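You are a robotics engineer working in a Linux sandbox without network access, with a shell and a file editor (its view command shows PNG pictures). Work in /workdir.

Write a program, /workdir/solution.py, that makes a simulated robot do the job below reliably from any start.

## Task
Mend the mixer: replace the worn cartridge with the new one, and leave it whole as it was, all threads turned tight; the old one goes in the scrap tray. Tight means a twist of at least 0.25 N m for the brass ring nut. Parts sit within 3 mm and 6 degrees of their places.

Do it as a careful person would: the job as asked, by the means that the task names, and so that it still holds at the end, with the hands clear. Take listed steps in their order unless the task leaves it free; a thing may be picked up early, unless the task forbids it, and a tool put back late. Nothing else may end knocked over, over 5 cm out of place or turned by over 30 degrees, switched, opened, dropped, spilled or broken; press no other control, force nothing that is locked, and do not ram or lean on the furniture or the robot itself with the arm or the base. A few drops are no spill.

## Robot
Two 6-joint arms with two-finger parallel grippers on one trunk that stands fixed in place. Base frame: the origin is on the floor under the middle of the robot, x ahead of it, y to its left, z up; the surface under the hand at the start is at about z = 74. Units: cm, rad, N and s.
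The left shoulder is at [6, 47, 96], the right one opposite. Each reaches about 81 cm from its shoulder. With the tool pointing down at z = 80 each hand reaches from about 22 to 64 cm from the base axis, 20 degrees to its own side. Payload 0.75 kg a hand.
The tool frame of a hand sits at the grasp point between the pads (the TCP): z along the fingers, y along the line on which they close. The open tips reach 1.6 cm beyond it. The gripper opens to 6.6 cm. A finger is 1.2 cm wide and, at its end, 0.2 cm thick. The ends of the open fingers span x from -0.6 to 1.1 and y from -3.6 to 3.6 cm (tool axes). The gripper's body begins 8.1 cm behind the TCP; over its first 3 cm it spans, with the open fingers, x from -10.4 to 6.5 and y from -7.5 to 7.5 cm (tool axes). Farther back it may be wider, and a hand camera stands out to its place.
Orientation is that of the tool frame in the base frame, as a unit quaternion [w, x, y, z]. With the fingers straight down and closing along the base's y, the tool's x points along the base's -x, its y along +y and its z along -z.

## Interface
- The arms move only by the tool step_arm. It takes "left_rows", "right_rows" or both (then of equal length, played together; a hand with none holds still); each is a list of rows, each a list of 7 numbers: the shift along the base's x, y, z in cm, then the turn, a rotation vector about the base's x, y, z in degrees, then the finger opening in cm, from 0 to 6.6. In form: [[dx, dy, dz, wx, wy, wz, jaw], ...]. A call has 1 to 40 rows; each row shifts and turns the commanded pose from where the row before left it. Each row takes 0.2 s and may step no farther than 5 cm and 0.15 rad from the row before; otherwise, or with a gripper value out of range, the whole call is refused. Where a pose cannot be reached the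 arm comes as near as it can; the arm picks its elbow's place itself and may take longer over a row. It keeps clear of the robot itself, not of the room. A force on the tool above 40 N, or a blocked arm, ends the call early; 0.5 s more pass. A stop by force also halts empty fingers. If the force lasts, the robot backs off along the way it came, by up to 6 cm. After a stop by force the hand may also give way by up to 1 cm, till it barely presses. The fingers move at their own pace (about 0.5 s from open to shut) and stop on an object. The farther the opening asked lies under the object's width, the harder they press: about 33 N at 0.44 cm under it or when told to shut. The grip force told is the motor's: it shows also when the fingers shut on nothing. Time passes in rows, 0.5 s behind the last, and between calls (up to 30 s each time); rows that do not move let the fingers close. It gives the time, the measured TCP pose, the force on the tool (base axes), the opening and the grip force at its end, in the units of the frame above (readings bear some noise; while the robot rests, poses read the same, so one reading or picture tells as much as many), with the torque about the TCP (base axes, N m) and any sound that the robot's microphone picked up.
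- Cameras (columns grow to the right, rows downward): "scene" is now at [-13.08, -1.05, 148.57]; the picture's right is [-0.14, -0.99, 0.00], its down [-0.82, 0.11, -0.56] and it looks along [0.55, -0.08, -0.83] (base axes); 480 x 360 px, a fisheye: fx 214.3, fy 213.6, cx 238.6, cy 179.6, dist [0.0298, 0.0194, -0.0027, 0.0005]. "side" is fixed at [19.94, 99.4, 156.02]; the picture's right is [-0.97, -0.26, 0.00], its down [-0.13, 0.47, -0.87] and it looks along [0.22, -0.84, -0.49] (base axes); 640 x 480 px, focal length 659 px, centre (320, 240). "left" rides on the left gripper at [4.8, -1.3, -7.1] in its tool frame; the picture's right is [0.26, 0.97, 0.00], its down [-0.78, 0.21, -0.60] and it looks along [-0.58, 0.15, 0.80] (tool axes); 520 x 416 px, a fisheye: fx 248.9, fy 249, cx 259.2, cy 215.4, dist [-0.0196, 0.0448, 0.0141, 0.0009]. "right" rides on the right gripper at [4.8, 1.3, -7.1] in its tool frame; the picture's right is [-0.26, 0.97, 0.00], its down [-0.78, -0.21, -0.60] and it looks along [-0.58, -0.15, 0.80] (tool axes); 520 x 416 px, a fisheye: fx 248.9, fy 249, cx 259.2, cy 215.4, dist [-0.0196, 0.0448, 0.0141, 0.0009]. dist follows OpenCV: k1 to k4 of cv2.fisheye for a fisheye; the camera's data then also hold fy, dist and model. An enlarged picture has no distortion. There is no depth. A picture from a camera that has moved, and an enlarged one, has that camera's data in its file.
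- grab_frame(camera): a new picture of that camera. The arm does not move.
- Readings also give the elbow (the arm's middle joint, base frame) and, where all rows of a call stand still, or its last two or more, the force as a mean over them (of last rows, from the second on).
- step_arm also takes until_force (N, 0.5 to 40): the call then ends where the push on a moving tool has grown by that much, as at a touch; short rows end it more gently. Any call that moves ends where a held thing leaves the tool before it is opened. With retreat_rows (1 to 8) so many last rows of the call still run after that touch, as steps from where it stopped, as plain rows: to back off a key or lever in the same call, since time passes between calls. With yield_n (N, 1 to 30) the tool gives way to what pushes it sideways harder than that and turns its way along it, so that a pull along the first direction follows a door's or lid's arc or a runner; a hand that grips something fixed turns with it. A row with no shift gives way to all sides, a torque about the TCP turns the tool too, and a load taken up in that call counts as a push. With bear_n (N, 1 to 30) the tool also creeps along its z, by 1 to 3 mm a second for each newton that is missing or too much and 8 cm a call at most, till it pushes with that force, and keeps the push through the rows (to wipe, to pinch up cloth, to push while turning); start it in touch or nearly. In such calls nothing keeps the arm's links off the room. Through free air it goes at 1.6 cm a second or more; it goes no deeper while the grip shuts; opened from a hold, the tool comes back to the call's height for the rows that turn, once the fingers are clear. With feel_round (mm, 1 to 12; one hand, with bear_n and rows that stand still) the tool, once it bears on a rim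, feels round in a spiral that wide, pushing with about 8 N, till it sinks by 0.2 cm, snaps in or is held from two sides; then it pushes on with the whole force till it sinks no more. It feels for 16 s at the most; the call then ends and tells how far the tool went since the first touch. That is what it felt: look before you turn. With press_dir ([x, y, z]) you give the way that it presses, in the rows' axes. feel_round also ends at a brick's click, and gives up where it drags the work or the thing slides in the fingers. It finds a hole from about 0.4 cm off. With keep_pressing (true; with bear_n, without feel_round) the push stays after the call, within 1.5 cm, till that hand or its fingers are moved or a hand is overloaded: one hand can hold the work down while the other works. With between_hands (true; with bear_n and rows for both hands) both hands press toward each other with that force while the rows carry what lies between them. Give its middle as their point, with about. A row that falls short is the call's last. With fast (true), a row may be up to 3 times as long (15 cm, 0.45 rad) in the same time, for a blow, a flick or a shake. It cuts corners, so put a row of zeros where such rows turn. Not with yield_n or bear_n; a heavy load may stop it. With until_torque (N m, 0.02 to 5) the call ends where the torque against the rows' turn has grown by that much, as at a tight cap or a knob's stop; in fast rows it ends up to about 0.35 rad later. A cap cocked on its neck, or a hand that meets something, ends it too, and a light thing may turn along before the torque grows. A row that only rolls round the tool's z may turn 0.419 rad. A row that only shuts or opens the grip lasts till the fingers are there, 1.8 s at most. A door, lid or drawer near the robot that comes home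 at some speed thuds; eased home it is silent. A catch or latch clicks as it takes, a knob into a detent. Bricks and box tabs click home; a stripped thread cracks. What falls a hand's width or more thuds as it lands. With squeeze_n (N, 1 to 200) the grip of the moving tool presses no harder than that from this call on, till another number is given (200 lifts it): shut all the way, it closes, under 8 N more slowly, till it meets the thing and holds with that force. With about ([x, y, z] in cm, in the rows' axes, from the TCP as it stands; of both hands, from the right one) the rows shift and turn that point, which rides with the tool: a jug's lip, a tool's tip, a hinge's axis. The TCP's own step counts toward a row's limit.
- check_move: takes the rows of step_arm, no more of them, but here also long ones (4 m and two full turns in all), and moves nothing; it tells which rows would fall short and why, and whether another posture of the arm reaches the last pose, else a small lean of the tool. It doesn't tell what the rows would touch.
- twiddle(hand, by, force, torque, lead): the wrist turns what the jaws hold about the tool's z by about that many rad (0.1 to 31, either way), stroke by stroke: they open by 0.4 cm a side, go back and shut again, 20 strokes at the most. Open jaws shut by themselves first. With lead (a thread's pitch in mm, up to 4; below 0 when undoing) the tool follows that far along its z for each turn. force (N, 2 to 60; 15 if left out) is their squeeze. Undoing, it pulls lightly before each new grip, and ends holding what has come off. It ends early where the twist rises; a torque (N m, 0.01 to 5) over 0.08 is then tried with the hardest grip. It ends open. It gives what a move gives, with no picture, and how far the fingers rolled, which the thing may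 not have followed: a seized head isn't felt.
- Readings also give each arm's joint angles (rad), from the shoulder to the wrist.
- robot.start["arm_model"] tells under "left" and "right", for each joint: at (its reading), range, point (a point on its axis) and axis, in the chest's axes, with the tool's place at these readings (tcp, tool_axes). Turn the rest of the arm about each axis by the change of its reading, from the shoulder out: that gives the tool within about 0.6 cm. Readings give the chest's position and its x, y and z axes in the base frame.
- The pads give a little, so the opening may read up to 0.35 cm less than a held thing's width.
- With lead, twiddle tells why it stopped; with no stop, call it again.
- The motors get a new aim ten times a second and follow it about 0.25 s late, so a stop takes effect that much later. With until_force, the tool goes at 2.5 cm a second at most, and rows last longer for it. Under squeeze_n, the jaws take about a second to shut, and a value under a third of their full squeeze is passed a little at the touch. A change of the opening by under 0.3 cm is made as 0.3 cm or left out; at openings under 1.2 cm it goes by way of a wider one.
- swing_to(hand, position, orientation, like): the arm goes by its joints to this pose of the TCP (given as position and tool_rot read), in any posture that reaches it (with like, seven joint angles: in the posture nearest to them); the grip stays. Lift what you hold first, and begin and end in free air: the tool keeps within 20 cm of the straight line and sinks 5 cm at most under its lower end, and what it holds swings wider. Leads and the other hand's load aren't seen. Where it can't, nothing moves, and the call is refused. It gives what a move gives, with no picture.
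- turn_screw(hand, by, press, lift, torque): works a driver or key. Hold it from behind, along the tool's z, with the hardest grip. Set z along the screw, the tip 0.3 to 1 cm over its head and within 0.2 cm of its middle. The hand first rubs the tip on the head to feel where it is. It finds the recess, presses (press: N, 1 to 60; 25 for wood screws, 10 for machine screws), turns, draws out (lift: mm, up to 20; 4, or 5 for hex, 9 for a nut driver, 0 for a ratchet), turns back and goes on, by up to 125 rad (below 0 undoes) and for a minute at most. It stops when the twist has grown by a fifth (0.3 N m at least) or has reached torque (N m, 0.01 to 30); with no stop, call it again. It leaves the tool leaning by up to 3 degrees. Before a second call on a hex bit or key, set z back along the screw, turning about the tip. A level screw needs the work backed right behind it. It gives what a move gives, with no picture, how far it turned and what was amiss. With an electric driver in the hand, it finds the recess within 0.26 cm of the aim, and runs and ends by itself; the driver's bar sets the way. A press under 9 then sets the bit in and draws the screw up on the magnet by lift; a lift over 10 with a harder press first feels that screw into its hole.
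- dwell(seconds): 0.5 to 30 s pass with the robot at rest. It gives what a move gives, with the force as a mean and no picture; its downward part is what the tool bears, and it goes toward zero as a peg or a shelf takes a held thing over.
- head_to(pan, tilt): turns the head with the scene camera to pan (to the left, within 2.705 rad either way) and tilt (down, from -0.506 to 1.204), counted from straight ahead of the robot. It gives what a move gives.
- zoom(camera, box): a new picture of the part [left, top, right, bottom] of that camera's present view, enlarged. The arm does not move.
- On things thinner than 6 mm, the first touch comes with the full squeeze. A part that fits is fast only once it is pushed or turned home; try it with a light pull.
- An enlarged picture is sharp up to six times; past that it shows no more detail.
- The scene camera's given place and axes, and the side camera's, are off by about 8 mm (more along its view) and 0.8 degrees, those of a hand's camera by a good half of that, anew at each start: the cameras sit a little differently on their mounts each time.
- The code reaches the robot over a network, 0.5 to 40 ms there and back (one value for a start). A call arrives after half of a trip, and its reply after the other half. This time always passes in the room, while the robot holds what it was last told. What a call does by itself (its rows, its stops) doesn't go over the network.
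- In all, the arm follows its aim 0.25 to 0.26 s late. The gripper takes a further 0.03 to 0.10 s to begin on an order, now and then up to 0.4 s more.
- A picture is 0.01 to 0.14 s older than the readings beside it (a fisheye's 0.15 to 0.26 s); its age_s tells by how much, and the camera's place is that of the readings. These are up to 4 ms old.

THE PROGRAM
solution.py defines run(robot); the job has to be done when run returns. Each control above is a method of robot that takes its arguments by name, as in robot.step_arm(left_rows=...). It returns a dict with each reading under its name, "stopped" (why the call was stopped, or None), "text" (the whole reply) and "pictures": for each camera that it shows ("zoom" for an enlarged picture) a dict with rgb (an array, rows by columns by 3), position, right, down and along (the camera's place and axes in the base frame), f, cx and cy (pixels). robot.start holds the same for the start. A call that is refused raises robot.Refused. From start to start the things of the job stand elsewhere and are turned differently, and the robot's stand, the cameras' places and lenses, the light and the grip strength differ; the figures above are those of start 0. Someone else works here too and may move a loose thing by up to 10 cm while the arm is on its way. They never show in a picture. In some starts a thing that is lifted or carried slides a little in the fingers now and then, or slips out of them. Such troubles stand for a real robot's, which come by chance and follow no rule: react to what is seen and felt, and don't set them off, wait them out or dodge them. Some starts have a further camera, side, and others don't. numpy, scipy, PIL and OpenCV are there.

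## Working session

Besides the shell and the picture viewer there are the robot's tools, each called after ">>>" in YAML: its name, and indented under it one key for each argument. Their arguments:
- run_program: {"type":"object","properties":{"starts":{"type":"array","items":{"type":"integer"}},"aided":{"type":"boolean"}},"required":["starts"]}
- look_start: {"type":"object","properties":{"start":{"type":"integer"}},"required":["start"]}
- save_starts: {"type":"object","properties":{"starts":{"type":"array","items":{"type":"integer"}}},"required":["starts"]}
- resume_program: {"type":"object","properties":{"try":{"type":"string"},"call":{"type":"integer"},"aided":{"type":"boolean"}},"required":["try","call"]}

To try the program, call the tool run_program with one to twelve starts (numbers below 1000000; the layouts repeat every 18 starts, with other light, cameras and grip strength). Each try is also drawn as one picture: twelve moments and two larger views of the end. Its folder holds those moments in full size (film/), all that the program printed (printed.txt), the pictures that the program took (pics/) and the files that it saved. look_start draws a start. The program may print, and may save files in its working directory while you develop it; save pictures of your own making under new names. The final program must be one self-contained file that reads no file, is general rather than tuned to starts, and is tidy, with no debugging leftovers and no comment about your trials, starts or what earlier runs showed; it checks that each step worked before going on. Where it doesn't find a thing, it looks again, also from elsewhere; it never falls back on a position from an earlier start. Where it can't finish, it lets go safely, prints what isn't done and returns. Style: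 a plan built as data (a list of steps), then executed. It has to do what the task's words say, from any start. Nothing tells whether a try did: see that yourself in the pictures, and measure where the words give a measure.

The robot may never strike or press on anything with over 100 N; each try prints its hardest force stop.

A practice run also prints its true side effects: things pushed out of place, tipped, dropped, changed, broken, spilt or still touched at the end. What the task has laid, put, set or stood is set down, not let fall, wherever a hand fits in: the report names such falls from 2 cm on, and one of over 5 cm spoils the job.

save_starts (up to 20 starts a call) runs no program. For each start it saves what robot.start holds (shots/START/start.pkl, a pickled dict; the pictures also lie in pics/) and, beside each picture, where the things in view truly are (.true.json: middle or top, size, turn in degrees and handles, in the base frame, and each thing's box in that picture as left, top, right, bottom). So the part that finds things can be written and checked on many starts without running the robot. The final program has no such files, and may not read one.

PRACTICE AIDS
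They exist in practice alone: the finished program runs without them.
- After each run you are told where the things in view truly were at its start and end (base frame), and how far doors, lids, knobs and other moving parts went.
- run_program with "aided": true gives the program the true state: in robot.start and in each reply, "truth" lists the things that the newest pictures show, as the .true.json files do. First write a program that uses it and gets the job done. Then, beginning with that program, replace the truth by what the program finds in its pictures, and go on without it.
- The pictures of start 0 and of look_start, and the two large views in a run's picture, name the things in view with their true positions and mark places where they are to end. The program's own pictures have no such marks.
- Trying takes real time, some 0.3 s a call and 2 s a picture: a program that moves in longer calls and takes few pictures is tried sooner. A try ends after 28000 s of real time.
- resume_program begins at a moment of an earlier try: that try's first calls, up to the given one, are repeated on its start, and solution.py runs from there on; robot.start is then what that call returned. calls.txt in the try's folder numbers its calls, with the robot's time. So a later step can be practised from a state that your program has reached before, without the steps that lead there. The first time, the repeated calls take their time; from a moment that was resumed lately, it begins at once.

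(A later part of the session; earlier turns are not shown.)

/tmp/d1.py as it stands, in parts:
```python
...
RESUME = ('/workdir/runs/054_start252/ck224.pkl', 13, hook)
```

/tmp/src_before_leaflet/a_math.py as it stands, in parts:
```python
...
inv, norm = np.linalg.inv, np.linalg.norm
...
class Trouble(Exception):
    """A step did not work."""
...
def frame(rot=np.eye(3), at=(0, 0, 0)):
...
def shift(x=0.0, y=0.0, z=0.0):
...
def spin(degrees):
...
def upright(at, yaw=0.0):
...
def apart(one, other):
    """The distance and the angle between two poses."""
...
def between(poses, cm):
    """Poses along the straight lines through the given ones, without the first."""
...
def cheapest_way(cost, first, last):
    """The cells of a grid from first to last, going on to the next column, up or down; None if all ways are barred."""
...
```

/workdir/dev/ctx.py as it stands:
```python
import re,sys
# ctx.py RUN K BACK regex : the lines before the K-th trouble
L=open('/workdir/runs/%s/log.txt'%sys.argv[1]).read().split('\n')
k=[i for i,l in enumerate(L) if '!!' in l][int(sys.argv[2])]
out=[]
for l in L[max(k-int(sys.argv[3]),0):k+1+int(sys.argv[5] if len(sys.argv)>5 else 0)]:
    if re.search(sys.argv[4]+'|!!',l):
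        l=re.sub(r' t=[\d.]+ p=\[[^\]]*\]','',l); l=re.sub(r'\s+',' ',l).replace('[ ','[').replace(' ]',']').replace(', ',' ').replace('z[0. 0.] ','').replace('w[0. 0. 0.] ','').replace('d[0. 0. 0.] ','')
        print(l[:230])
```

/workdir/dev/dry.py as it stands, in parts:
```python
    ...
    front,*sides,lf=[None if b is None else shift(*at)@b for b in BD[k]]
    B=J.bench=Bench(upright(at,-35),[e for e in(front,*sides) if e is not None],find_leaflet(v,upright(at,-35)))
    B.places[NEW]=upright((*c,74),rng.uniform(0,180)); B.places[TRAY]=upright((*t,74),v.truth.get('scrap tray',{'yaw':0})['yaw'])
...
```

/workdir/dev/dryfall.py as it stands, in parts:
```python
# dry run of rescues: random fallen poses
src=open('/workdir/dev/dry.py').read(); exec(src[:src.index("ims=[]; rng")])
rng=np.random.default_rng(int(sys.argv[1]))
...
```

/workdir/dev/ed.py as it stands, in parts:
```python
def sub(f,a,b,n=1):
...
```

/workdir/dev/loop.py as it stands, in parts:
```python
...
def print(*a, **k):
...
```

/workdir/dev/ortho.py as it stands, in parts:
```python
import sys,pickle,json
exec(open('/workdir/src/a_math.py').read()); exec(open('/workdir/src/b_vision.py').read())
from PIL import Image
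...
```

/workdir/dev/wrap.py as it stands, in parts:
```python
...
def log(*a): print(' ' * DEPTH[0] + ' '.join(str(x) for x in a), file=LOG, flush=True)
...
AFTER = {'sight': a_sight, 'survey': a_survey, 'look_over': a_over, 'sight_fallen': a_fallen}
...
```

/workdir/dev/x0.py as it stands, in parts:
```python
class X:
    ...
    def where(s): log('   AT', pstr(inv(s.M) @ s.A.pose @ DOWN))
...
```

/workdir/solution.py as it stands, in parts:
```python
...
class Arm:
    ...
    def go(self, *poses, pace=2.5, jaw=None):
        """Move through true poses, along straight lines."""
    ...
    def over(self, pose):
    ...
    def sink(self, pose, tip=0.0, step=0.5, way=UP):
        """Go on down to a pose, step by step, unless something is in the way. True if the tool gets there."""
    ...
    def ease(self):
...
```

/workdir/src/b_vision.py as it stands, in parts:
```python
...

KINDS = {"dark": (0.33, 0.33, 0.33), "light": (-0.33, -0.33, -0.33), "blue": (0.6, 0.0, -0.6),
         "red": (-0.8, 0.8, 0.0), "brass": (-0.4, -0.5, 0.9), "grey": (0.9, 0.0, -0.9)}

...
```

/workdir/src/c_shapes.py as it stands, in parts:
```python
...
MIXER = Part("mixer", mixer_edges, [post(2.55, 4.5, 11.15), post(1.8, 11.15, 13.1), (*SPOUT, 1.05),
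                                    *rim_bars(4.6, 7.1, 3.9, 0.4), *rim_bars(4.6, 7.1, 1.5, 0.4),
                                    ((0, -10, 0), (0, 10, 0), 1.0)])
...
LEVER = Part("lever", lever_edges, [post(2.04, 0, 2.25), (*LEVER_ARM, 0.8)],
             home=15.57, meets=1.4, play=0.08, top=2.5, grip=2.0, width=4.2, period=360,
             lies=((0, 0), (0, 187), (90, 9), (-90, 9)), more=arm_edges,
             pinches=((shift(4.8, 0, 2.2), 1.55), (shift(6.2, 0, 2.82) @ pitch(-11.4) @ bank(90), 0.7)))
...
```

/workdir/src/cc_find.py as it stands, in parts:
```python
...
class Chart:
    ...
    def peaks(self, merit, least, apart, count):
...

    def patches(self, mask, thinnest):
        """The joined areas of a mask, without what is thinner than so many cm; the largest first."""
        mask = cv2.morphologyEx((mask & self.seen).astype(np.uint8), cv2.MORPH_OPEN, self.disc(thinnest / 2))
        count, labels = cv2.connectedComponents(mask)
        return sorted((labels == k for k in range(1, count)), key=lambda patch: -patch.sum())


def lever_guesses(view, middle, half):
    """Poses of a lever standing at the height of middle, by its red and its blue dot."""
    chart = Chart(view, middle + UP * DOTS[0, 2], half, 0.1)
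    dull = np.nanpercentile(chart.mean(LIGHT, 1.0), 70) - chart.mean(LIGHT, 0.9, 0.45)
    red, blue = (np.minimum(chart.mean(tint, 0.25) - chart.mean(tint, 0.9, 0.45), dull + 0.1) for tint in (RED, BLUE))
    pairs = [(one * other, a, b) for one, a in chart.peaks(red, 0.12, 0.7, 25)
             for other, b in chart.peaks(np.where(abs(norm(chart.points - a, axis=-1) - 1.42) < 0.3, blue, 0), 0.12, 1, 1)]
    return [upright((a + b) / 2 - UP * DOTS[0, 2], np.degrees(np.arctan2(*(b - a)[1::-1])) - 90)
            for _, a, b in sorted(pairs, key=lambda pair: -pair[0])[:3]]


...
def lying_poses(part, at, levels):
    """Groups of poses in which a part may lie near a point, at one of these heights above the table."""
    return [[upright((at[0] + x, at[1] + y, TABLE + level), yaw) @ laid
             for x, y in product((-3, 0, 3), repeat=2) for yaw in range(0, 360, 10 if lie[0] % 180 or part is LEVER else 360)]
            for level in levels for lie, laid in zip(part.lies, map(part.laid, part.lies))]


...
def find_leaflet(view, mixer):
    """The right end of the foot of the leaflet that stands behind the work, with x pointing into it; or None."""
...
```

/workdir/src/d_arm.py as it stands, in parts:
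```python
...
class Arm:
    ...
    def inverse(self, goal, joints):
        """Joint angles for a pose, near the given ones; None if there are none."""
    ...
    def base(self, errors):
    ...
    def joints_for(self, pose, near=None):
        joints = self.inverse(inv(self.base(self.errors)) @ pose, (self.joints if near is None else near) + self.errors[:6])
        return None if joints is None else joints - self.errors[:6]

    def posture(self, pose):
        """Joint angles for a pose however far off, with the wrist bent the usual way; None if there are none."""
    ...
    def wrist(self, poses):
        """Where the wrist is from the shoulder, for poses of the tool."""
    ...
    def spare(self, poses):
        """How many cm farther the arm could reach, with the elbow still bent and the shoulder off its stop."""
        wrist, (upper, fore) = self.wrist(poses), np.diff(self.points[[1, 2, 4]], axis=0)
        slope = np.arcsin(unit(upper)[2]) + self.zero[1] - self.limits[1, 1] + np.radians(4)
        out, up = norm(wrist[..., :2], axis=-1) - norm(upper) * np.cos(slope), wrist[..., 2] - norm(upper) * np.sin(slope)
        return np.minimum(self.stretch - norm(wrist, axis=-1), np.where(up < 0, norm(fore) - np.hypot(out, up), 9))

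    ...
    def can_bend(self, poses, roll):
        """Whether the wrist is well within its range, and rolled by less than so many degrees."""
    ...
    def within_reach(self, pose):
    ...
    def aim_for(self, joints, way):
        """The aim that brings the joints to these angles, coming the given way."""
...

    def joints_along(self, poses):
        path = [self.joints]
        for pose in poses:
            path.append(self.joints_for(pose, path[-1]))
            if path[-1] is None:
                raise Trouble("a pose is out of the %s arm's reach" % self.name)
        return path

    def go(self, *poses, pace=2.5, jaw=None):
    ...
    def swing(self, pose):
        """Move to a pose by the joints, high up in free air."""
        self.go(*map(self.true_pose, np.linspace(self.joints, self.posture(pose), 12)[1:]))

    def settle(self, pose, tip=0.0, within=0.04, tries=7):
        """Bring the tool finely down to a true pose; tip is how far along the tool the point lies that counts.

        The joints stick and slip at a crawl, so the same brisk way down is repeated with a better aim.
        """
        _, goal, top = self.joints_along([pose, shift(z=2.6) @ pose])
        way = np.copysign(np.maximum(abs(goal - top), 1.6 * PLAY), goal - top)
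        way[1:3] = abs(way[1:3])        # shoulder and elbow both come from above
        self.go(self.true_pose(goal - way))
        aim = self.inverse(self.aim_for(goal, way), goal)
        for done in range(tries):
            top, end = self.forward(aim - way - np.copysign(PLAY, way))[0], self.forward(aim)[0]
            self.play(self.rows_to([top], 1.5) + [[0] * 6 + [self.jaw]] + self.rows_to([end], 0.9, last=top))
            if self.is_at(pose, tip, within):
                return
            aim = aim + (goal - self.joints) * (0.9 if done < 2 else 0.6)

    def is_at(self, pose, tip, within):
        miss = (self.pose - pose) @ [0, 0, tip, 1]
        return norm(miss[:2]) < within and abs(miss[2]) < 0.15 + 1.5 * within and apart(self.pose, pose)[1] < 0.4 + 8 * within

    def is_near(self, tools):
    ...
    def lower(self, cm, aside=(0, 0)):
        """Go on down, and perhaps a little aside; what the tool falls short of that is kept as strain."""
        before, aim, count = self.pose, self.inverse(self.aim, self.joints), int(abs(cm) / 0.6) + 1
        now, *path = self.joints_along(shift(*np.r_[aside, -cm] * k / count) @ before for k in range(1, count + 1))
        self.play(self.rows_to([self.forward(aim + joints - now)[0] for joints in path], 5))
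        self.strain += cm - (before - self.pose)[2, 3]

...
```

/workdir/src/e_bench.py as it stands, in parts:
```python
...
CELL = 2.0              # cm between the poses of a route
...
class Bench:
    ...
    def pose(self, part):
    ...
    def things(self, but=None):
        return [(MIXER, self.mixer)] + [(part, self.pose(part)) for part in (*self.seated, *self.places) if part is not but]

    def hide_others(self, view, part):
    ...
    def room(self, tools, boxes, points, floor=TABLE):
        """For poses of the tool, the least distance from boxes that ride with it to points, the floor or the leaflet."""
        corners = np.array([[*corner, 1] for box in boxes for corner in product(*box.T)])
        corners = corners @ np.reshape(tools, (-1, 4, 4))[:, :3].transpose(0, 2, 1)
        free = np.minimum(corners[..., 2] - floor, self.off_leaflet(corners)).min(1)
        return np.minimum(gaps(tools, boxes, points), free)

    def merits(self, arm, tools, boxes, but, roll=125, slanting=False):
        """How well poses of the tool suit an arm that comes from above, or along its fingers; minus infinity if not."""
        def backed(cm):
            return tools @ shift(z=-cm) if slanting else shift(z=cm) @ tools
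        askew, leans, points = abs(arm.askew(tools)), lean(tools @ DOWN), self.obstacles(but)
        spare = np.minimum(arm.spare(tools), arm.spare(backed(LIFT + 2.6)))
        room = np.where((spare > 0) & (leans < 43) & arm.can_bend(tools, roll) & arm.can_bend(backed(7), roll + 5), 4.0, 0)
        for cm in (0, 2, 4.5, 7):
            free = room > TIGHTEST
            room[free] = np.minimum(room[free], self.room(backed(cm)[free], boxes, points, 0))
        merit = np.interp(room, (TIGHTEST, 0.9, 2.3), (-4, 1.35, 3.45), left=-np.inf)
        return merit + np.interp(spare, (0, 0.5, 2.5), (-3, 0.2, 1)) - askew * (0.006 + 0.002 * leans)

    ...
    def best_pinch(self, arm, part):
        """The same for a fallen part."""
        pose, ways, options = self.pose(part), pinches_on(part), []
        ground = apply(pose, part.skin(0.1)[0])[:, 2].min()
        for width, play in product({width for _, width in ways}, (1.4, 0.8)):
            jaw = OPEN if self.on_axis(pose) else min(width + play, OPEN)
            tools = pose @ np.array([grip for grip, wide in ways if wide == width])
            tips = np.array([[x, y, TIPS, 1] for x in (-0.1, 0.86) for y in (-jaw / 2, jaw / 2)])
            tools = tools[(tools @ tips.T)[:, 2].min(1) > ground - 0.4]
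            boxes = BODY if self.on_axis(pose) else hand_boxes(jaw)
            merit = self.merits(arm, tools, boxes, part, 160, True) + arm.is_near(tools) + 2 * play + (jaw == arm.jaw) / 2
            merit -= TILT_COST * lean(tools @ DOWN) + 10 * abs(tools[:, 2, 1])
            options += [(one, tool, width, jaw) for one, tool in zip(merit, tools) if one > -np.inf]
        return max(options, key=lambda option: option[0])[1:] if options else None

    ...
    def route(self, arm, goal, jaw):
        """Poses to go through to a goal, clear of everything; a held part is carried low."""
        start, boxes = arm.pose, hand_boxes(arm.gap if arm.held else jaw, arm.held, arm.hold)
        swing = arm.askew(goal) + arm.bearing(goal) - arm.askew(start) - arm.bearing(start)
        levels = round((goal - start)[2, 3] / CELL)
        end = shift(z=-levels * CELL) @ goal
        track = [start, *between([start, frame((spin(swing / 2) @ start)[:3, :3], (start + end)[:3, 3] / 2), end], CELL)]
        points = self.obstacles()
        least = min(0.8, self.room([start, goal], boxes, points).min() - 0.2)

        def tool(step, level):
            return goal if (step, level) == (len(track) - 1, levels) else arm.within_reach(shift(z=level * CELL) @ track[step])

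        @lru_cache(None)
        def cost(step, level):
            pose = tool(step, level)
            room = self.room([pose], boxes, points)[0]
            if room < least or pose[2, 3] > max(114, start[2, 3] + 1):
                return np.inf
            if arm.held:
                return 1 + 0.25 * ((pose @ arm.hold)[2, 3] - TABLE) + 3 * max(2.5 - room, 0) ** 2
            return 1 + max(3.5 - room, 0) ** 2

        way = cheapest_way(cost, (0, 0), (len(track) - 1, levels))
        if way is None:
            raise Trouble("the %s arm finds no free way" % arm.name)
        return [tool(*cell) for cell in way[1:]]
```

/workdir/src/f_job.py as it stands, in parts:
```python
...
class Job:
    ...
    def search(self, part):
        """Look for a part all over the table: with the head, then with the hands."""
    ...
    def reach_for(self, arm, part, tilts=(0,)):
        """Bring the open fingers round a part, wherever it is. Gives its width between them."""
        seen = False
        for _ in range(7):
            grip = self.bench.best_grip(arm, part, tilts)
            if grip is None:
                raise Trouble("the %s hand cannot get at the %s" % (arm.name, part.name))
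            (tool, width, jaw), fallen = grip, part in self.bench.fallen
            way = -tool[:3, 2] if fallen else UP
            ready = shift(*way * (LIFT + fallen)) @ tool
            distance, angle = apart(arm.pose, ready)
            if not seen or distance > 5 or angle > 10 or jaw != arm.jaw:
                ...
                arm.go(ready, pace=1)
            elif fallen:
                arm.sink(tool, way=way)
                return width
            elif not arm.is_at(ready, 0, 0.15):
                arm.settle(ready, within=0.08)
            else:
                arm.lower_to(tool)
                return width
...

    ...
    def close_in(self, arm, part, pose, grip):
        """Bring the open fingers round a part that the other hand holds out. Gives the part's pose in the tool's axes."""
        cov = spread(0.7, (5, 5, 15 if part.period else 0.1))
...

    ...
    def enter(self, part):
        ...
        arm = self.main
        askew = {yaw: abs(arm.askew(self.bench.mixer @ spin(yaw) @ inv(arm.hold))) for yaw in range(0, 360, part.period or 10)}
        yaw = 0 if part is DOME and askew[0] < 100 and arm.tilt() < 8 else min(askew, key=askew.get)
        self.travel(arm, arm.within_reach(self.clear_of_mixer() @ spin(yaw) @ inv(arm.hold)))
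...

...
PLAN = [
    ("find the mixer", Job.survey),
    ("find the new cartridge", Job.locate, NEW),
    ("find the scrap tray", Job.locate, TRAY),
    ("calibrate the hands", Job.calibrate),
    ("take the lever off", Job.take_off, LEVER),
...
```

```bash
cd /workdir && python3 dev/ctx.py 055_start252 0 200 '> (make_room|pick_up|set_down|hand_over)|= fallen|gf=3' 60 | grep -v " n[0-9]* d\[" | head -16
```

```text
 > make_room new cartridge @235
 > pick_up left ring nut [0] @235
 #255 l n2 F=[-2.6 3.7 5.2] Tz=0.01 gap=4.4 gf=33.1 
 > set_down left [31.78 9.57 74.] yaw 0.0 @262
 > pick_up right new cartridge @280
 = fallen True [38.85 2.95 75.43] lean 90 <true#286 [35.6 2.3 75.5] foot 73.1 yaw 17.0 tilt 90>
 = fallen True [38.86 2.94 75.37] lean 89 <true#290 [35.6 2.3 75.5] foot 73.1 yaw 17.0 tilt 90>
 = fallen True [38.86 2.93 75.37] lean 89 <true#295 [35.6 2.3 75.5] foot 73.1 yaw 17.0 tilt 90>
 !! the fingers did not close on the new cartridge
```

```bash
cd /workdir && dev/s.sh runs/055_start252 296 345 '> (travel|hand_over|pick_up)|= (fallen|over)|!!|^ *#.* n2 d.0. 0. 0.|n2 F|= z' | cut -c1-170 | head -34
```

```text
= z 79.48 strain -0.03
= z 79.18 strain 0.18
= z 78.90 strain 0.39
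= z 78.39 strain 0.39
= z 78.11 strain 0.61
#301 r n2 F=[-0.8 0.8 8.1] Tz=-0.02 gap=0.0 gf=25.5
!! the fingers did not close on the new cartridge
= z 78.47 strain -0.02
#303 r n2 F=[-7.6 -13.2 0.5] Tz=-0.01 gap=6.6 gf=0.1
> travel right [34.3 -9.3 98.] z[0. 0.] yaw -125.7 @307
= over 0.00 [33.69 -6.72 75.78] lean 88 <true#313 [35.2 3.7 75.5] foot 73.9 yaw -162.0 tilt 90>
> travel right [42.18 -17.23 98.] z[0. 0.] yaw -139.4 @313
= over 0.00 [41.97 -17.28 85.93] lean 12 <true#319 [35.2 3.7 75.5] foot 73.9 yaw -162.0 tilt 90>
> travel left [37.3 4.2 98.] z[0. 0.] yaw 125.9 @319
= over 0.56 [38.51 4.58 75.56] lean 89 <true#326 [35.2 3.7 75.5] foot 73.9 yaw -162.0 tilt 90>
> pick_up right new cartridge @326
> travel right [38.01 3.05 82.86] z[-3.9 9.4] yaw -162.1 4.40 @326
= fallen True [38.26 4.43 75.16] lean 86 <true#331 [35.2 3.7 75.5] foot 73.9 yaw -162.0 tilt 90>
= fallen True [38.25 4.42 75.19] lean 87 <true#336 [35.2 3.7 75.5] foot 73.9 yaw -162.0 tilt 90>
= z 79.58 strain 0.05
= z 79.19 strain 0.16
= z 78.82 strain 0.28
= z 78.10 strain 0.07
= z 77.60 strain 0.07
= z 77.32 strain 0.28
= z 76.75 strain 0.21
= z 76.34 strain 0.31
= z 75.91 strain 0.29
```

```bash
cd /workdir && python3 - <<'E'
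exec(open('dev/ed.py').read())
sub('src/f_job.py', """            elif fallen:
                arm.sink(tool, way=way)
                return width
""", """            elif fallen:
                if arm.sink(tool, way=way) or arm.over(tool) < 1:
                    return width
                arm.ease()
                arm.go(ready, pace=1)
""")
E
./build.sh; head -30 src/a_math.py; awk 'length>120{print FILENAME":"FNR": "length}' src/*.py; python3 -m pyflakes solution.py 2>&1 | head; python3 - <<'E'
import ast,re
s=open('/workdir/solution.py').read(); t=ast.parse(s)
names=[n.name for n in ast.walk(t) if isinstance(n,(ast.FunctionDef,ast.ClassDef))]+[x.id for n in t.body if isinstance(n,ast.Assign) for y in n.targets for x in ast.walk(y) if isinstance(x,ast.Name)]
print([n for n in set(names) if len(re.findall(r'\b%s\b'%n,s))<2])
attrs={n.attr for n in ast.walk(t) if isinstance(n,ast.Attribute) and isinstance(n.ctx,ast.Store)}
loads={n.attr for n in ast.walk(t) if isinstance(n,ast.Attribute) and isinstance(n.ctx,ast.Load)}
print(attrs-loads)
E
```

```text
import heapq
from dataclasses import dataclass, replace
from functools import lru_cache, partial
from itertools import product

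import cv2
import numpy as np
from scipy.spatial.transform import Rotation

inv, norm = np.linalg.inv, np.linalg.norm
UP = np.array([0.0, 0.0, 1.0])
RNG = np.random.default_rng(0)


class Trouble(Exception):
    """A step did not work."""


# ---------------------------------------------------------------- geometry

def unit(v):
    return v / (norm(v, axis=-1, keepdims=True) + 1e-12)


def frame(rot=np.eye(3), at=(0, 0, 0)):
    pose = np.eye(4)
    pose[:3, :3], pose[:3, 3] = rot, at
    return pose


src/cc_find.py:46: 123
src/cc_find.py:77: 126
src/d_arm.py:71: 124
src/d_arm.py:97: 122
src/d_arm.py:346: 126
src/e_bench.py:130: 124
src/e_bench.py:150: 121
src/e_bench.py:162: 123
src/e_bench.py:193: 122
src/e_bench.py:237: 121
src/e_bench.py:242: 127
src/f_job.py:391: 122
src/f_job.py:476: 127
python3.13: No module named pyflakes
['run', 'patches']
set()
```

```bash
cd /workdir && grep -n "patches\|\"brass\"\|\"grey\"\|arm.gap)" dev/*.py src/*.py | cut -c1-110; python3 - <<'E'
exec(open('dev/ed.py').read())
s=open('src/cc_find.py').read(); a=s.index('\n    def patches'); b=s.index('\n\ndef lever_guesses'); open('src/cc_find.py','w').write(s[:a]+s[b:])
sub('src/b_vision.py', """KINDS = {"dark": (0.33, 0.33, 0.33), "light": (-0.33, -0.33, -0.33), "blue": (0.6, 0.0, -0.6),
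         "red": (-0.8, 0.8, 0.0), "brass": (-0.4, -0.5, 0.9), "grey": (0.9, 0.0, -0.9)}""", """KINDS = {"dark": (0.33, 0.33, 0.33), "light": (-0.33, -0.33, -0.33), "blue": (0.6, 0, -0.6), "red": (-0.8, 0.8, 0)}""")
sub('src/cc_find.py', """    pairs = [(one * other, a, b) for one, a in chart.peaks(red, 0.12, 0.7, 25)
             for other, b in chart.peaks(np.where(abs(norm(chart.points - a, axis=-1) - 1.42) < 0.3, blue, 0), 0.12, 1, 1)]
""", """    pairs = []
    for one, a in chart.peaks(red, 0.12, 0.7, 25):
        beside = abs(norm(chart.points - a, axis=-1) - 1.42) < 0.3
        pairs += [(one * other, a, b) for other, b in chart.peaks(np.where(beside, blue, 0), 0.12, 1, 1)]
""")
sub('src/cc_find.py', """             for x, y in product((-3, 0, 3), repeat=2) for yaw in range(0, 360, 10 if lie[0] % 180 or part is LEVER else 360)]""",
"""             for x, y in product((-3, 0, 3), repeat=2)
             for yaw in range(0, 360, 10 if lie[0] % 180 or part is LEVER else 360)]""")
sub('src/d_arm.py', """        joints = self.inverse(inv(self.base(self.errors)) @ pose, (self.joints if near is None else near) + self.errors[:6])
""", """        near = self.joints if near is None else near
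        joints = self.inverse(inv(self.base(self.errors)) @ pose, near + self.errors[:6])
""")
sub('src/d_arm.py', """        out, up = norm(wrist[..., :2], axis=-1) - norm(upper) * np.cos(slope), wrist[..., 2] - norm(upper) * np.sin(slope)
""", """        out = norm(wrist[..., :2], axis=-1) - norm(upper) * np.cos(slope)
        up = wrist[..., 2] - norm(upper) * np.sin(slope)
""")
sub('src/d_arm.py', """        return norm(miss[:2]) < within and abs(miss[2]) < 0.15 + 1.5 * within and apart(self.pose, pose)[1] < 0.4 + 8 * within
""", """        aligned = apart(self.pose, pose)[1] < 0.4 + 8 * within
        return aligned and norm(miss[:2]) < within and abs(miss[2]) < 0.15 + 1.5 * within
""")
sub('src/e_bench.py', """        return [(MIXER, self.mixer)] + [(part, self.pose(part)) for part in (*self.seated, *self.places) if part is not but]
""", """        parts = [part for part in (*self.seated, *self.places) if part is not but]
        return [(MIXER, self.mixer)] + [(part, self.pose(part)) for part in parts]
""")
sub('src/e_bench.py', "the least distance from boxes that ride with it to points, the floor or the leaflet.", "the least distance from boxes that ride with it to points, floor or leaflet.")
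sub('src/e_bench.py', """        room = np.where((spare > 0) & (leans < 43) & arm.can_bend(tools, roll) & arm.can_bend(backed(7), roll + 5), 4.0, 0)
""", """        bends = arm.can_bend(tools, roll) & arm.can_bend(backed(7), roll + 5)
        room = np.where((spare > 0) & (leans < 43) & bends, 4.0, 0)
""")
sub('src/e_bench.py', """            merit = self.merits(arm, tools, boxes, part, 160, True) + arm.is_near(tools) + 2 * play + (jaw == arm.jaw) / 2
""", """            merit = self.merits(arm, tools, boxes, part, 160, True) + 2 * play
            merit += arm.is_near(tools) + (jaw == arm.jaw) / 2
""")
sub('src/e_bench.py', """        track = [start, *between([start, frame((spin(swing / 2) @ start)[:3, :3], (start + end)[:3, 3] / 2), end], CELL)]
""", """        halfway = frame((spin(swing / 2) @ start)[:3, :3], (start + end)[:3, 3] / 2)
        track = [start, *between([start, halfway, end], CELL)]
        final = len(track) - 1, levels
""")
sub('src/e_bench.py', """            return goal if (step, level) == (len(track) - 1, levels) else arm.within_reach(shift(z=level * CELL) @ track[step])
""", """            return goal if (step, level) == final else arm.within_reach(shift(z=level * CELL) @ track[step])
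""")
sub('src/e_bench.py', "cheapest_way(cost, (0, 0), (len(track) - 1, levels))", "cheapest_way(cost, (0, 0), final)")
sub('src/f_job.py', "Bring the open fingers round a part that the other hand holds out. Gives the part's pose in the tool's axes.", "Bring the open fingers round a part that the other hand holds out. Gives its pose in the tool's axes.")
sub('src/f_job.py', """        askew = {yaw: abs(arm.askew(self.bench.mixer @ spin(yaw) @ inv(arm.hold))) for yaw in range(0, 360, part.period or 10)}
""", """        yaws = range(0, 360, part.period or 10)
        askew = {yaw: abs(arm.askew(self.bench.mixer @ spin(yaw) @ inv(arm.hold))) for yaw in yaws}
""")
s=open('src/a_math.py').read()
open('src/a_math.py','w').write('''"""Mend the mixer: take it apart, scrap the worn cartridge, put the new one in and build it up again.

The things are found by fitting their outlines to the pictures. PLAN, at the end, lists the steps.
Lengths are in cm, poses are 4 x 4 matrices in the base frame.
"""
'''+s)
for f in ('dev/dry.py','dev/dryfall.py','dev/drymove.py'):
    t=open(f).read().replace("find_leaflet(v,upright(at,-35))","lf@shift(y=-24)"); open(f,'w').write(t)
E
awk 'length>120{print FILENAME":"FNR": "length}' src/*.py; ./build.sh dev/wrap.py; ONLY="0 7" OUT=/tmp/a.png python3 dev/dry.py 2>&1 | cut -c1-150
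```

```text
src/b_vision.py:125:         "red": (-0.8, 0.8, 0.0), "brass": (-0.4, -0.5, 0.9), "grey": (0.9, 0.0, -0.9)}
src/cc_find.py:33:    def patches(self, mask, thinnest):
src/f_job.py:412:                arm.grip(arm.jaw or opening(arm.gap))
0 21s q3 39 room 1.1 top 21 r:leve(30,-27) t0 r2.0 r:dome(47,-2) t15 r2.2 r:ring(35,6) t15 r2.8 r:worn(35,-6) t0 r1.6 r:new (28,4) t28 r2.4
7 16s q3 30 room 0.5 top 21 r:leve(30,-27) t0 r2.0 r:dome(45,0) t15 r2.5 r:ring(36,11) t28 r2.8 r:worn(34,-1) t0 r1.6 (take ring r1.8)
```

>>> run_program:
  starts: [257,258,259,260,261,262,263,264,265,266,267,268]
  aided: true

```text
start 257: the program ran to its end; ended at 998 s after 619 calls; force stops 0; side effects: none; picture: runs/056_start257/film.png
truly, at the start (base frame, cm): new cartridge middle [32.0, 11.2, 77.4], turned -74.0 degrees; dome cover middle [37.0, -7.0, 87.2], turned -125.0 degrees; mixer lever middle [39.6, -8.8, 91.4], turned -125.0 degrees; scrap tray top [45.5, 16.5, 74.4], turned 46.0 degrees; scrap tray middle [45.5, 16.5, 75.2], turned 46.0 degrees
truly, at the end (base frame, cm): new cartridge middle [37.0, -7.0, 87.6], turned -125.0 degrees; brass ring nut middle [37.0, -7.0, 87.2], turned 53.0 degrees; dome cover middle [37.0, -7.0, 87.2], turned -125.0 degrees; mixer lever middle [39.6, -8.8, 91.4], turned -125.0 degrees; worn cartridge middle [45.5, 16.4, 77.8], turned -120.0 degrees; scrap tray top [45.5, 16.5, 74.4], turned 46.0 degrees; fork grid middle [58.5, -48.0, 75.3], turned 0.0 degrees; fork grid middle [58.5, -35.5, 75.3], turned 0.0 degrees
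The mixer is mended.

start 258: the program ran to its end; ended at 1067 s after 632 calls; force stops 0; side effects: none; picture: runs/056_start258/film.png
truly, at the start (base frame, cm): new cartridge middle [56.8, -3.6, 77.4], turned 146.0 degrees; dome cover middle [47.0, -22.0, 87.2], turned -125.0 degrees; mixer lever middle [49.6, -23.8, 91.4], turned -125.0 degrees; scrap tray top [45.5, 9.1, 74.4], turned -83.0 degrees; scrap tray middle [45.5, 9.1, 75.2], turned -83.0 degrees
truly, at the end (base frame, cm): new cartridge middle [47.0, -22.0, 87.6], turned 56.0 degrees; brass ring nut middle [47.0, -22.0, 87.2], turned -38.0 degrees; dome cover middle [47.0, -22.0, 87.2], turned -124.0 degrees; mixer lever middle [49.7, -23.8, 91.4], turned -124.0 degrees; worn cartridge middle [45.4, 9.1, 77.8], turned -91.0 degrees; scrap tray top [45.5, 9.1, 74.4], turned -83.0 degrees
The mixer is mended.

start 259: the program ran to its end; ended at 903 s after 528 calls; force stops 0; side effects: none; picture: runs/056_start259/film.png
truly, at the start (base frame, cm): new cartridge middle [28.6, -12.2, 77.4], turned -22.0 degrees; dome cover middle [42.0, -17.0, 87.2], turned -125.0 degrees; mixer lever middle [44.6, -18.8, 91.4], turned -125.0 degrees; scrap tray top [33.5, -1.4, 74.4], turned 113.0 degrees; scrap tray middle [33.5, -1.4, 75.2], turned 113.0 degrees; tap leaflet middle [61.6, 16.5, 87.3], turned -91.0 degrees
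truly, at the end (base frame, cm): new cartridge middle [42.0, -17.0, 87.6], turned -124.0 degrees; dome cover middle [42.0, -17.0, 87.2], turned -145.0 degrees; mixer lever middle [44.6, -18.9, 91.4], turned -126.0 degrees; worn cartridge middle [33.5, -1.3, 77.8], turned -104.0 degrees; scrap tray top [33.5, -1.4, 74.4], turned 113.0 degrees
The mixer is mended.

start 260: the program ran to its end; ended at 1146 s after 684 calls; force stops 0; side effects: none; picture: runs/056_start260/film.png
truly, at the start (base frame, cm): new cartridge middle [52.0, 5.7, 77.4], turned -135.0 degrees; dome cover middle [42.0, -12.0, 87.2], turned -125.0 degrees; mixer lever middle [44.6, -13.8, 91.4], turned -125.0 degrees; scrap tray top [39.8, 26.1, 74.4], turned -90.0 degrees; scrap tray middle [39.8, 26.1, 75.2], turned -90.0 degrees
truly, at the end (base frame, cm): new cartridge middle [42.0, -12.0, 87.6], turned -126.0 degrees; brass ring nut middle [42.0, -12.0, 87.2], turned -34.0 degrees; dome cover middle [42.0, -12.0, 87.2], turned -124.0 degrees; mixer lever middle [44.6, -13.9, 91.4], turned -126.0 degrees; worn cartridge middle [39.7, 26.1, 77.8], turned -75.0 degrees; scrap tray top [39.8, 26.1, 74.4], turned -90.0 degrees; scrap tray middle [39.8, 26.1, 75.2], turned -90.0 degrees
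The mixer is mended.

start 261: the program ran to its end; ended at 921 s after 590 calls; force stops 0; side effects: none; picture: runs/056_start261/film.png
truly, at the start (base frame, cm): new cartridge middle [47.6, -2.9, 77.4], turned 107.0 degrees; dome cover middle [47.0, -17.0, 87.2], turned -125.0 degrees; mixer lever middle [49.6, -18.8, 91.4], turned -125.0 degrees; scrap tray top [51.5, 9.3, 74.4], turned -88.0 degrees; scrap tray middle [51.5, 9.3, 75.2], turned -88.0 degrees
truly, at the end (base frame, cm): new cartridge middle [47.0, -17.0, 87.6], turned 55.0 degrees; brass ring nut middle [47.0, -17.0, 87.2], turned 59.0 degrees; dome cover middle [47.0, -17.0, 87.2], turned -124.0 degrees; mixer lever middle [49.6, -18.8, 91.4], turned -125.0 degrees; worn cartridge middle [50.9, 10.1, 77.8], turned -76.0 degrees; scrap tray top [51.5, 9.3, 74.4], turned -88.0 degrees
The mixer is mended.

start 262: the program ran to its end; ended at 1084 s after 633 calls; force stops 0; side effects: none; picture: runs/056_start262/film.png
truly, at the start (base frame, cm): new cartridge middle [30.4, -2.9, 77.4], turned -35.0 degrees; dome cover middle [42.0, -7.0, 87.2], turned -125.0 degrees; mixer lever middle [44.6, -8.8, 91.4], turned -125.0 degrees; scrap tray top [33.8, 15.6, 74.4], turned 158.0 degrees; scrap tray middle [33.8, 15.6, 75.2], turned 158.0 degrees
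truly, at the end (base frame, cm): new cartridge middle [42.0, -7.0, 87.6], turned -125.0 degrees; dome cover middle [42.0, -7.0, 87.2], turned -126.0 degrees; mixer lever middle [44.7, -8.8, 91.4], turned -124.0 degrees; worn cartridge middle [34.0, 15.6, 77.8], turned -76.0 degrees; scrap tray top [33.8, 15.6, 74.4], turned 158.0 degrees; scrap tray middle [33.8, 15.6, 75.2], turned 158.0 degrees
The mixer is mended.

start 263: the program ran to its end; ended at 875 s after 535 calls; force stops 0; side effects: none; picture: runs/056_start263/film.png
truly, at the start (base frame, cm): new cartridge middle [27.2, 0.8, 77.4], turned -165.0 degrees; dome cover middle [37.0, -12.0, 87.2], turned -125.0 degrees; mixer lever middle [39.6, -13.8, 91.4], turned -125.0 degrees; scrap tray top [38.4, 26.7, 74.4], turned -80.0 degrees; scrap tray middle [38.4, 26.7, 75.2], turned -80.0 degrees; tap leaflet middle [61.6, 10.3, 87.3], turned -75.0 degrees
truly, at the end (base frame, cm): new cartridge middle [37.0, -12.0, 87.6], turned -125.0 degrees; dome cover middle [37.0, -12.0, 87.2], turned -125.0 degrees; mixer lever middle [39.7, -13.8, 91.4], turned -124.0 degrees; worn cartridge middle [38.4, 26.5, 77.8], turned -165.0 degrees; scrap tray top [38.4, 26.7, 74.4], turned -80.0 degrees; scrap tray middle [38.4, 26.7, 75.2], turned -80.0 degrees; dome nut middle [51.0, 57.0, 75.0], turned 90.0 degrees; fork grid middle [58.5, -40.5, 75.3], turned 0.0 degrees; ring burr middle [51.0, 64.5, 75.0], turned -90.0 degrees
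The mixer is mended.

start 264: the program ran to its end; ended at 884 s after 547 calls; force stops 0; side effects: none; picture: runs/056_start264/film.png
truly, at the start (base frame, cm): new cartridge middle [49.9, -7.1, 77.4], turned 0.0 degrees; dome cover middle [42.0, -22.0, 87.2], turned -125.0 degrees; mixer lever middle [44.6, -23.8, 91.4], turned -125.0 degrees; scrap tray top [35.3, 11.3, 74.4], turned -78.0 degrees; scrap tray middle [35.3, 11.3, 75.2], turned -78.0 degrees
truly, at the end (base frame, cm): new cartridge middle [42.0, -22.0, 87.6], turned 55.0 degrees; dome cover middle [42.0, -22.0, 87.2], turned -124.0 degrees; mixer lever middle [44.6, -23.8, 91.4], turned -125.0 degrees; worn cartridge middle [35.4, 11.2, 77.8], turned -75.0 degrees; scrap tray top [35.3, 11.3, 74.4], turned -78.0 degrees; dome nut middle [56.0, 47.0, 75.0], turned 90.0 degrees; ring burr middle [56.0, 54.5, 75.0], turned -90.0 degrees
The mixer is mended.

start 265: the program ran to its end; ended at 1185 s after 684 calls; force stops 0; side effects: none; picture: runs/056_start265/film.png
truly, at the start (base frame, cm): new cartridge middle [34.7, 1.6, 77.4], turned -159.0 degrees; dome cover middle [42.0, -12.0, 87.2], turned -125.0 degrees; mixer lever middle [44.6, -13.8, 91.4], turned -125.0 degrees; scrap tray top [32.7, 18.7, 74.4], turned -94.0 degrees; scrap tray middle [32.7, 18.7, 75.2], turned -94.0 degrees
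truly, at the end (base frame, cm): new cartridge middle [42.0, -12.0, 87.6], turned -125.0 degrees; brass ring nut middle [42.0, -12.0, 87.2], turned 32.0 degrees; dome cover middle [42.0, -12.0, 87.2], turned -127.0 degrees; mixer lever middle [44.6, -13.9, 91.4], turned -126.0 degrees; worn cartridge middle [33.2, 18.3, 77.8], turned -89.0 degrees; scrap tray top [32.7, 18.7, 74.4], turned -94.0 degrees; scrap tray middle [32.7, 18.7, 75.2], turned -94.0 degrees
screw the ring nut on: the ring nut slipped out of the hand
The mixer is mended.

start 266: the program ran to its end; ended at 810 s after 531 calls; force stops 0; side effects: none; picture: runs/056_start266/film.png
truly, at the start (base frame, cm): new cartridge middle [35.8, -7.9, 77.4], turned 76.0 degrees; dome cover middle [42.0, -22.0, 87.2], turned -125.0 degrees; mixer lever middle [44.6, -23.8, 91.4], turned -125.0 degrees; scrap tray top [34.2, 3.1, 74.4], turned 106.0 degrees; scrap tray middle [34.2, 3.1, 75.2], turned 106.0 degrees; tap leaflet middle [63.6, -3.7, 87.3], turned -94.0 degrees; fork grid middle [63.5, -50.5, 75.3], turned 0.0 degrees
truly, at the end (base frame, cm): new cartridge middle [42.0, -22.0, 87.6], turned 55.0 degrees; dome cover middle [42.0, -22.0, 87.2], turned -128.0 degrees; mixer lever middle [44.6, -23.8, 91.4], turned -125.0 degrees; worn cartridge middle [34.7, 3.1, 77.8], turned -90.0 degrees; scrap tray top [34.2, 3.1, 74.4], turned 106.0 degrees; ring burr middle [56.0, 54.5, 75.0], turned -90.0 degrees; burr shaft middle [55.5, 63.0, 79.8], turned -90.0 degrees
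The mixer is mended.

start 267: the program ran to its end; ended at 1053 s after 647 calls; force stops 0; side effects: none; picture: runs/056_start267/film.png
truly, at the start (base frame, cm): new cartridge middle [47.9, 7.1, 77.4], turned -83.0 degrees; dome cover middle [47.0, -17.0, 87.2], turned -125.0 degrees; mixer lever middle [49.6, -18.8, 91.4], turned -125.0 degrees; scrap tray top [51.9, 19.5, 74.4], turned 119.0 degrees; scrap tray middle [51.9, 19.5, 75.2], turned 119.0 degrees
truly, at the end (base frame, cm): new cartridge middle [47.0, -17.0, 87.6], turned -125.0 degrees; brass ring nut middle [47.0, -17.0, 87.2], turned 36.0 degrees; dome cover middle [47.0, -17.0, 87.2], turned -128.0 degrees; mixer lever middle [49.6, -18.9, 91.4], turned -126.0 degrees; worn cartridge middle [51.9, 19.2, 77.8], turned -75.0 degrees; scrap tray top [51.9, 19.5, 74.4], turned 119.0 degrees
The mixer is mended.

start 268: the program ran to its end; ended at 973 s after 598 calls; force stops 0; side effects: none; picture: runs/056_start268/film.png
truly, at the start (base frame, cm): new cartridge middle [52.3, -4.3, 77.4], turned 48.0 degrees; dome cover middle [47.0, -17.0, 87.2], turned -125.0 degrees; mixer lever middle [49.6, -18.8, 91.4], turned -125.0 degrees; scrap tray top [52.3, 10.7, 74.4], turned -129.0 degrees; scrap tray middle [52.3, 10.7, 75.2], turned -129.0 degrees
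truly, at the end (base frame, cm): new cartridge middle [47.0, -17.0, 87.6], turned 55.0 degrees; brass ring nut middle [47.0, -17.0, 87.2], turned 120.0 degrees; dome cover middle [47.0, -17.0, 87.2], turned -125.0 degrees; mixer lever middle [49.6, -18.8, 91.4], turned -125.0 degrees; worn cartridge middle [51.9, 11.2, 77.8], turned -75.0 degrees; scrap tray top [52.3, 10.7, 74.4], turned -129.0 degrees
The mixer is mended.
```

```bash
cd /workdir; cp -r src /tmp/src_056; python3 - <<'E'
import re,glob,numpy as np
for r in sorted(glob.glob('/workdir/runs/056_start*')):
    L=open(r+'/log.txt').read().split('\n')
    a=max(i for i,l in enumerate(L) if '> screw_home' in l); b=max(i for i,l in enumerate(L) if '> leave_nut' in l)
    free=[];t=[];deg=0;stop=None;n=0;extra=set()
    for l in L[a:b]:
        m=re.search(r'Tz=(\S+) gap=(\S+)',l)
        if not m: continue
        if 'heard' in l: extra.add(l.split('heard')[1][:30])
        if 'until_torque' in l:
            n+=1
            if 'stopped' in l: stop=float(m[1]); t=[]
            else: free.append(float(m[1]))
        elif stop is not None and float(m[2])<4.6: t.append(float(m[1]))
    print(r[-3:],'strokes',n,'free twist max %.2f'%max(free),'at stop',stop,'then',t[-4:],'net %.2f'%((t[-1] if t else stop)-max(free)),extra or '')
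E
```

```text
257 strokes 7 free twist max 0.09 at stop -0.52 then [0.02, 0.26, 0.41, 0.68] net 0.59 
258 strokes 7 free twist max 0.14 at stop -0.42 then [0.0, 0.29, 0.5, 0.58] net 0.44 
259 strokes 7 free twist max 0.32 at stop -0.35 then [0.04, 0.3, 0.55, 0.72] net 0.40 
260 strokes 7 free twist max 0.34 at stop -0.17 then [0.19, 0.43, 0.52, 0.61] net 0.27 
261 strokes 7 free twist max 0.08 at stop -0.38 then [-0.2, 0.1, 0.44, 0.58] net 0.50 
262 strokes 7 free twist max 0.16 at stop -0.33 then [-0.11, 0.17, 0.42, 0.57] net 0.41 
263 strokes 7 free twist max 0.13 at stop -0.43 then [0.04, 0.22, 0.46, 0.65] net 0.52 
264 strokes 7 free twist max 0.16 at stop -0.51 then [-0.03, 0.23, 0.45, 0.75] net 0.59 
265 strokes 7 free twist max 0.09 at stop -0.21 then [0.01, 0.19, 0.46, 0.59] net 0.50 
266 strokes 7 free twist max 0.07 at stop -0.47 then [0.05, 0.26, 0.55, 0.61] net 0.54 
267 strokes 7 free twist max 0.17 at stop -0.18 then [0.03, 0.29, 0.42, 0.58] net 0.41 
268 strokes 7 free twist max 0.14 at stop -0.31 then [-0.12, 0.11, 0.37, 0.61] net 0.47 
```

```bash
cd /workdir; python3 - <<'E'
import re
L=open('/workdir/runs/056_start260/log.txt').read().split('\n')
a=max(i for i,l in enumerate(L) if '> screw_home' in l); b=max(i for i,l in enumerate(L) if '> leave_nut' in l)
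print([ (re.search(r'w\[.*?(\S+?) *\]',l)[1], re.search(r'Tz=(\S+)',l)[1]) for l in L[a:b] if 'until_torque' in l])
for l in L[b-10:b+2]: print(re.sub(r' t=[\d.]+ p=\[[^\]]*\]','',re.sub(r'\s+',' ',l))[:250])
E
```

```text
[('-179.5', '0.04'), ('-179.5', '0.06'), ('-179.5', '0.0'), ('-179.5', '-0.03'), ('-179.5', '0.05'), ('-179.5', '0.34'), ('-179.5', '-0.17')]
 #465 r n2 d[0. 0. 0.] w[0. 0. 0.] F=[-11.0, -8.0, 0.3] Tz=-0.06 gap=4.39 gf=33.0 
 #466 r n1 d[-0. -0. 0.] w[ 0. -0. -0.] F=[-9.9, -9.0, 0.3] Tz=-0.06 gap=4.39 gf=32.7 
 = z 88.24 strain 0.09
 #467 r n31 d[ 0.37 -0.34 -0.02] w[ -12.8 -2.5 -179.5] {'until_torque': 0.3} F=[7.0, 6.1, 2.7] Tz=-0.17 gap=4.36 gf=30.4 stopped in row 3 (right hand): the torque grew by the amount asked; the commanded pose is now the measured one
 > tighten @467
 #468 r n1 d[ 0.01 0. -0. ] w[-0.1 -0. -1.5] F=[2.7, 2.1, 1.8] Tz=-0.02 gap=4.36 gf=30.8 
 #469 r n1 d[ 0.01 0. -0. ] w[-0.1 -0. -1.5] F=[-11.7, -11.3, -6.8] Tz=0.19 gap=4.36 gf=30.5 
 #470 r n1 d[ 0.01 0. -0. ] w[-0.1 -0. -1.5] F=[-9.2, -10.0, -5.6] Tz=0.43 gap=4.36 gf=30.8 
 #471 r n1 d[ 0.01 0. -0. ] w[-0.1 -0. -1.5] F=[-5.2, -5.2, -3.3] Tz=0.52 gap=4.36 gf=30.9 
 #472 r n1 d[ 0.01 0. -0. ] w[-0.1 -0. -1.5] F=[-4.1, -6.0, -1.8] Tz=0.61 gap=4.36 gf=31.0 
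 > leave_nut @472
 #473 r n2 d[0. 0. 0.] w[0. 0. 0.] F=[-7.8, -7.1, -1.7] Tz=0.01 gap=6.6 gf=0.0 
```

```bash
cd /workdir && python3 - <<'E'
exec(open('dev/ed.py').read())
sub('src/d_arm.py', """    def joints_along(self, poses):
        path = [self.joints]
        for pose in poses:
            path.append(self.joints_for(pose, path[-1]))
            if path[-1] is None:
                raise Trouble("a pose is out of the %s arm's reach" % self.name)
        return path
""", """    def needed(self, joints):
        if joints is None:
            raise Trouble("a pose is out of the %s arm's reach" % self.name)
        return joints

    def joints_along(self, poses):
        path = [self.joints]
        for pose in poses:
            path.append(self.needed(self.joints_for(pose, path[-1])))
        return path
""")
sub('src/d_arm.py', "np.linspace(self.joints, self.posture(pose), 12)", "np.linspace(self.joints, self.needed(self.posture(pose)), 12)")
sub('src/d_arm.py', "aim = self.inverse(self.aim_for(goal, way), goal)", "aim = self.needed(self.inverse(self.aim_for(goal, way), goal))")
sub('src/d_arm.py', "before, aim, count = self.pose, self.inverse(self.aim, self.joints), int(abs(cm) / 0.6) + 1", "before, aim, count = self.pose, self.needed(self.inverse(self.aim, self.joints)), int(abs(cm) / 0.6) + 1")
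E
./build.sh; sed -n 35,146p src/a_math.py; awk 'length>120{print FILENAME":"FNR": "length}' solution.py; grep -n -i "truth\|open(\|pickle\|debug\|trial\b\|start [0-9]\|TODO" solution.py; wc solution.py
```

```text
def turn(vector):
    return Rotation.from_rotvec(vector).as_matrix()


def turn_of(rot):
    return Rotation.from_matrix(rot).as_rotvec()


def twist(step):
    return frame(turn(step[3:]), step[:3])


def untwist(pose):
    return np.r_[pose[:3, 3], turn_of(pose[:3, :3])]


def shift(x=0.0, y=0.0, z=0.0):
    return frame(at=(x, y, z))


def spin(degrees):
    return frame(turn(UP * np.radians(degrees)))


def apply(pose, points):
    return np.asarray(points, float) @ pose[:3, :3].T + pose[:3, 3]


def adjoint(pose):
    rot, both = pose[:3, :3], np.zeros((6, 6))
    both[:3, :3] = both[3:, 3:] = rot
    both[:3, 3:] = np.cross(pose[:3, 3], rot.T).T
    return both


def spread(cm, degrees):
    """Covariance of a pose from its deviations along and about three axes."""
    return np.diag(np.r_[np.ones(3) * cm, np.radians(np.ones(3) * degrees)] ** 2)


def carry(cov, pose):
    return adjoint(pose) @ cov @ adjoint(pose).T


def squared_up(axes):
    u, _, v = np.linalg.svd(np.array(axes, float).T)
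    return u @ v


def heading(pose):
    return np.degrees(np.arctan2(pose[..., 1, 0], pose[..., 0, 0]))


def lean(pose):
    return np.degrees(np.arccos(np.clip(pose[..., 2, 2], -1, 1)))


def wrap(degrees, period=360):
    return (degrees + period / 2) % period - period / 2


def upright(at, yaw=0.0):
    return shift(*at) @ spin(yaw)


def pitch(degrees):
    return frame(turn([0, np.radians(degrees), 0]))


def bank(degrees):
    return frame(turn([np.radians(degrees), 0, 0]))


def apart(one, other):
    """The distance and the angle between two poses."""
    step = untwist(inv(one) @ other)
    return norm(step[:3]), np.degrees(norm(step[3:]))


def square(middle, half):
    return middle + half * np.array([[x, y, 0] for x in (-1, 1) for y in (-1, 0, 1)])


def between(poses, cm):
    """Poses along the straight lines through the given ones, without the first."""
    for last, pose in zip(poses, poses[1:]):
        step, swing = pose[:3, 3] - last[:3, 3], turn_of(pose[:3, :3] @ last[:3, :3].T)
        count = int(max(norm(step) / cm, norm(swing) / 0.13)) + 1
        for part in np.arange(1, count + 1) / count:
            yield frame(turn(swing * part) @ last[:3, :3], last[:3, 3] + step * part)


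def cheapest_way(cost, first, last):
    """The cells of a grid from first to last, going on to the next column, up or down; None if all ways are barred."""
    queue, done = [(0.0, [first])], set()
    while queue:
        total, way = heapq.heappop(queue)
        if way[-1] == last:
            return way
        if way[-1] not in done:
            done.add(way[-1])
            for on, up in ((1, 0), (1, 1), (1, -1), (0, 1), (0, -1)):
                cell = way[-1][0] + on, way[-1][1] + up
                if cell[0] <= last[0] and cost(*cell) < np.inf:
                    heapq.heappush(queue, (total + np.hypot(on, up) * cost(*cell), way + [cell]))
    return None


DOWN = frame(np.diag([-1.0, 1.0, -1.0]))     # the tool pointing down, its camera looking along x
348:            return [guess @ twist(scale @ trial) for trial in best[:4]]
  2181  12913 103426 solution.py
```

```bash
cd /workdir && cp solution.py /tmp/solution_clean_v1.py && cp -r src /tmp/src_clean_v1; tail -22 solution.py
```

```text
    troubles = Trouble, job.robot.Refused, ValueError
    for _ in range(TRIES):
        try:
            step(job, *things)
            return True
        except troubles as trouble:
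            print("%s: %s" % (name, trouble))
        try:
            job.recover()
        except troubles as trouble:
            print("backing off: %s" % trouble)
    return False


def run(robot):
    job = Job(robot)
    for done, step in enumerate(PLAN):
        if not attempt(job, *step):
            attempt(job, *PLAN[-1])
            print("Not done:", "; ".join(name for name, *_ in PLAN[done:-1] or PLAN[-1:]))
            return
    print("The mixer is mended.")
```

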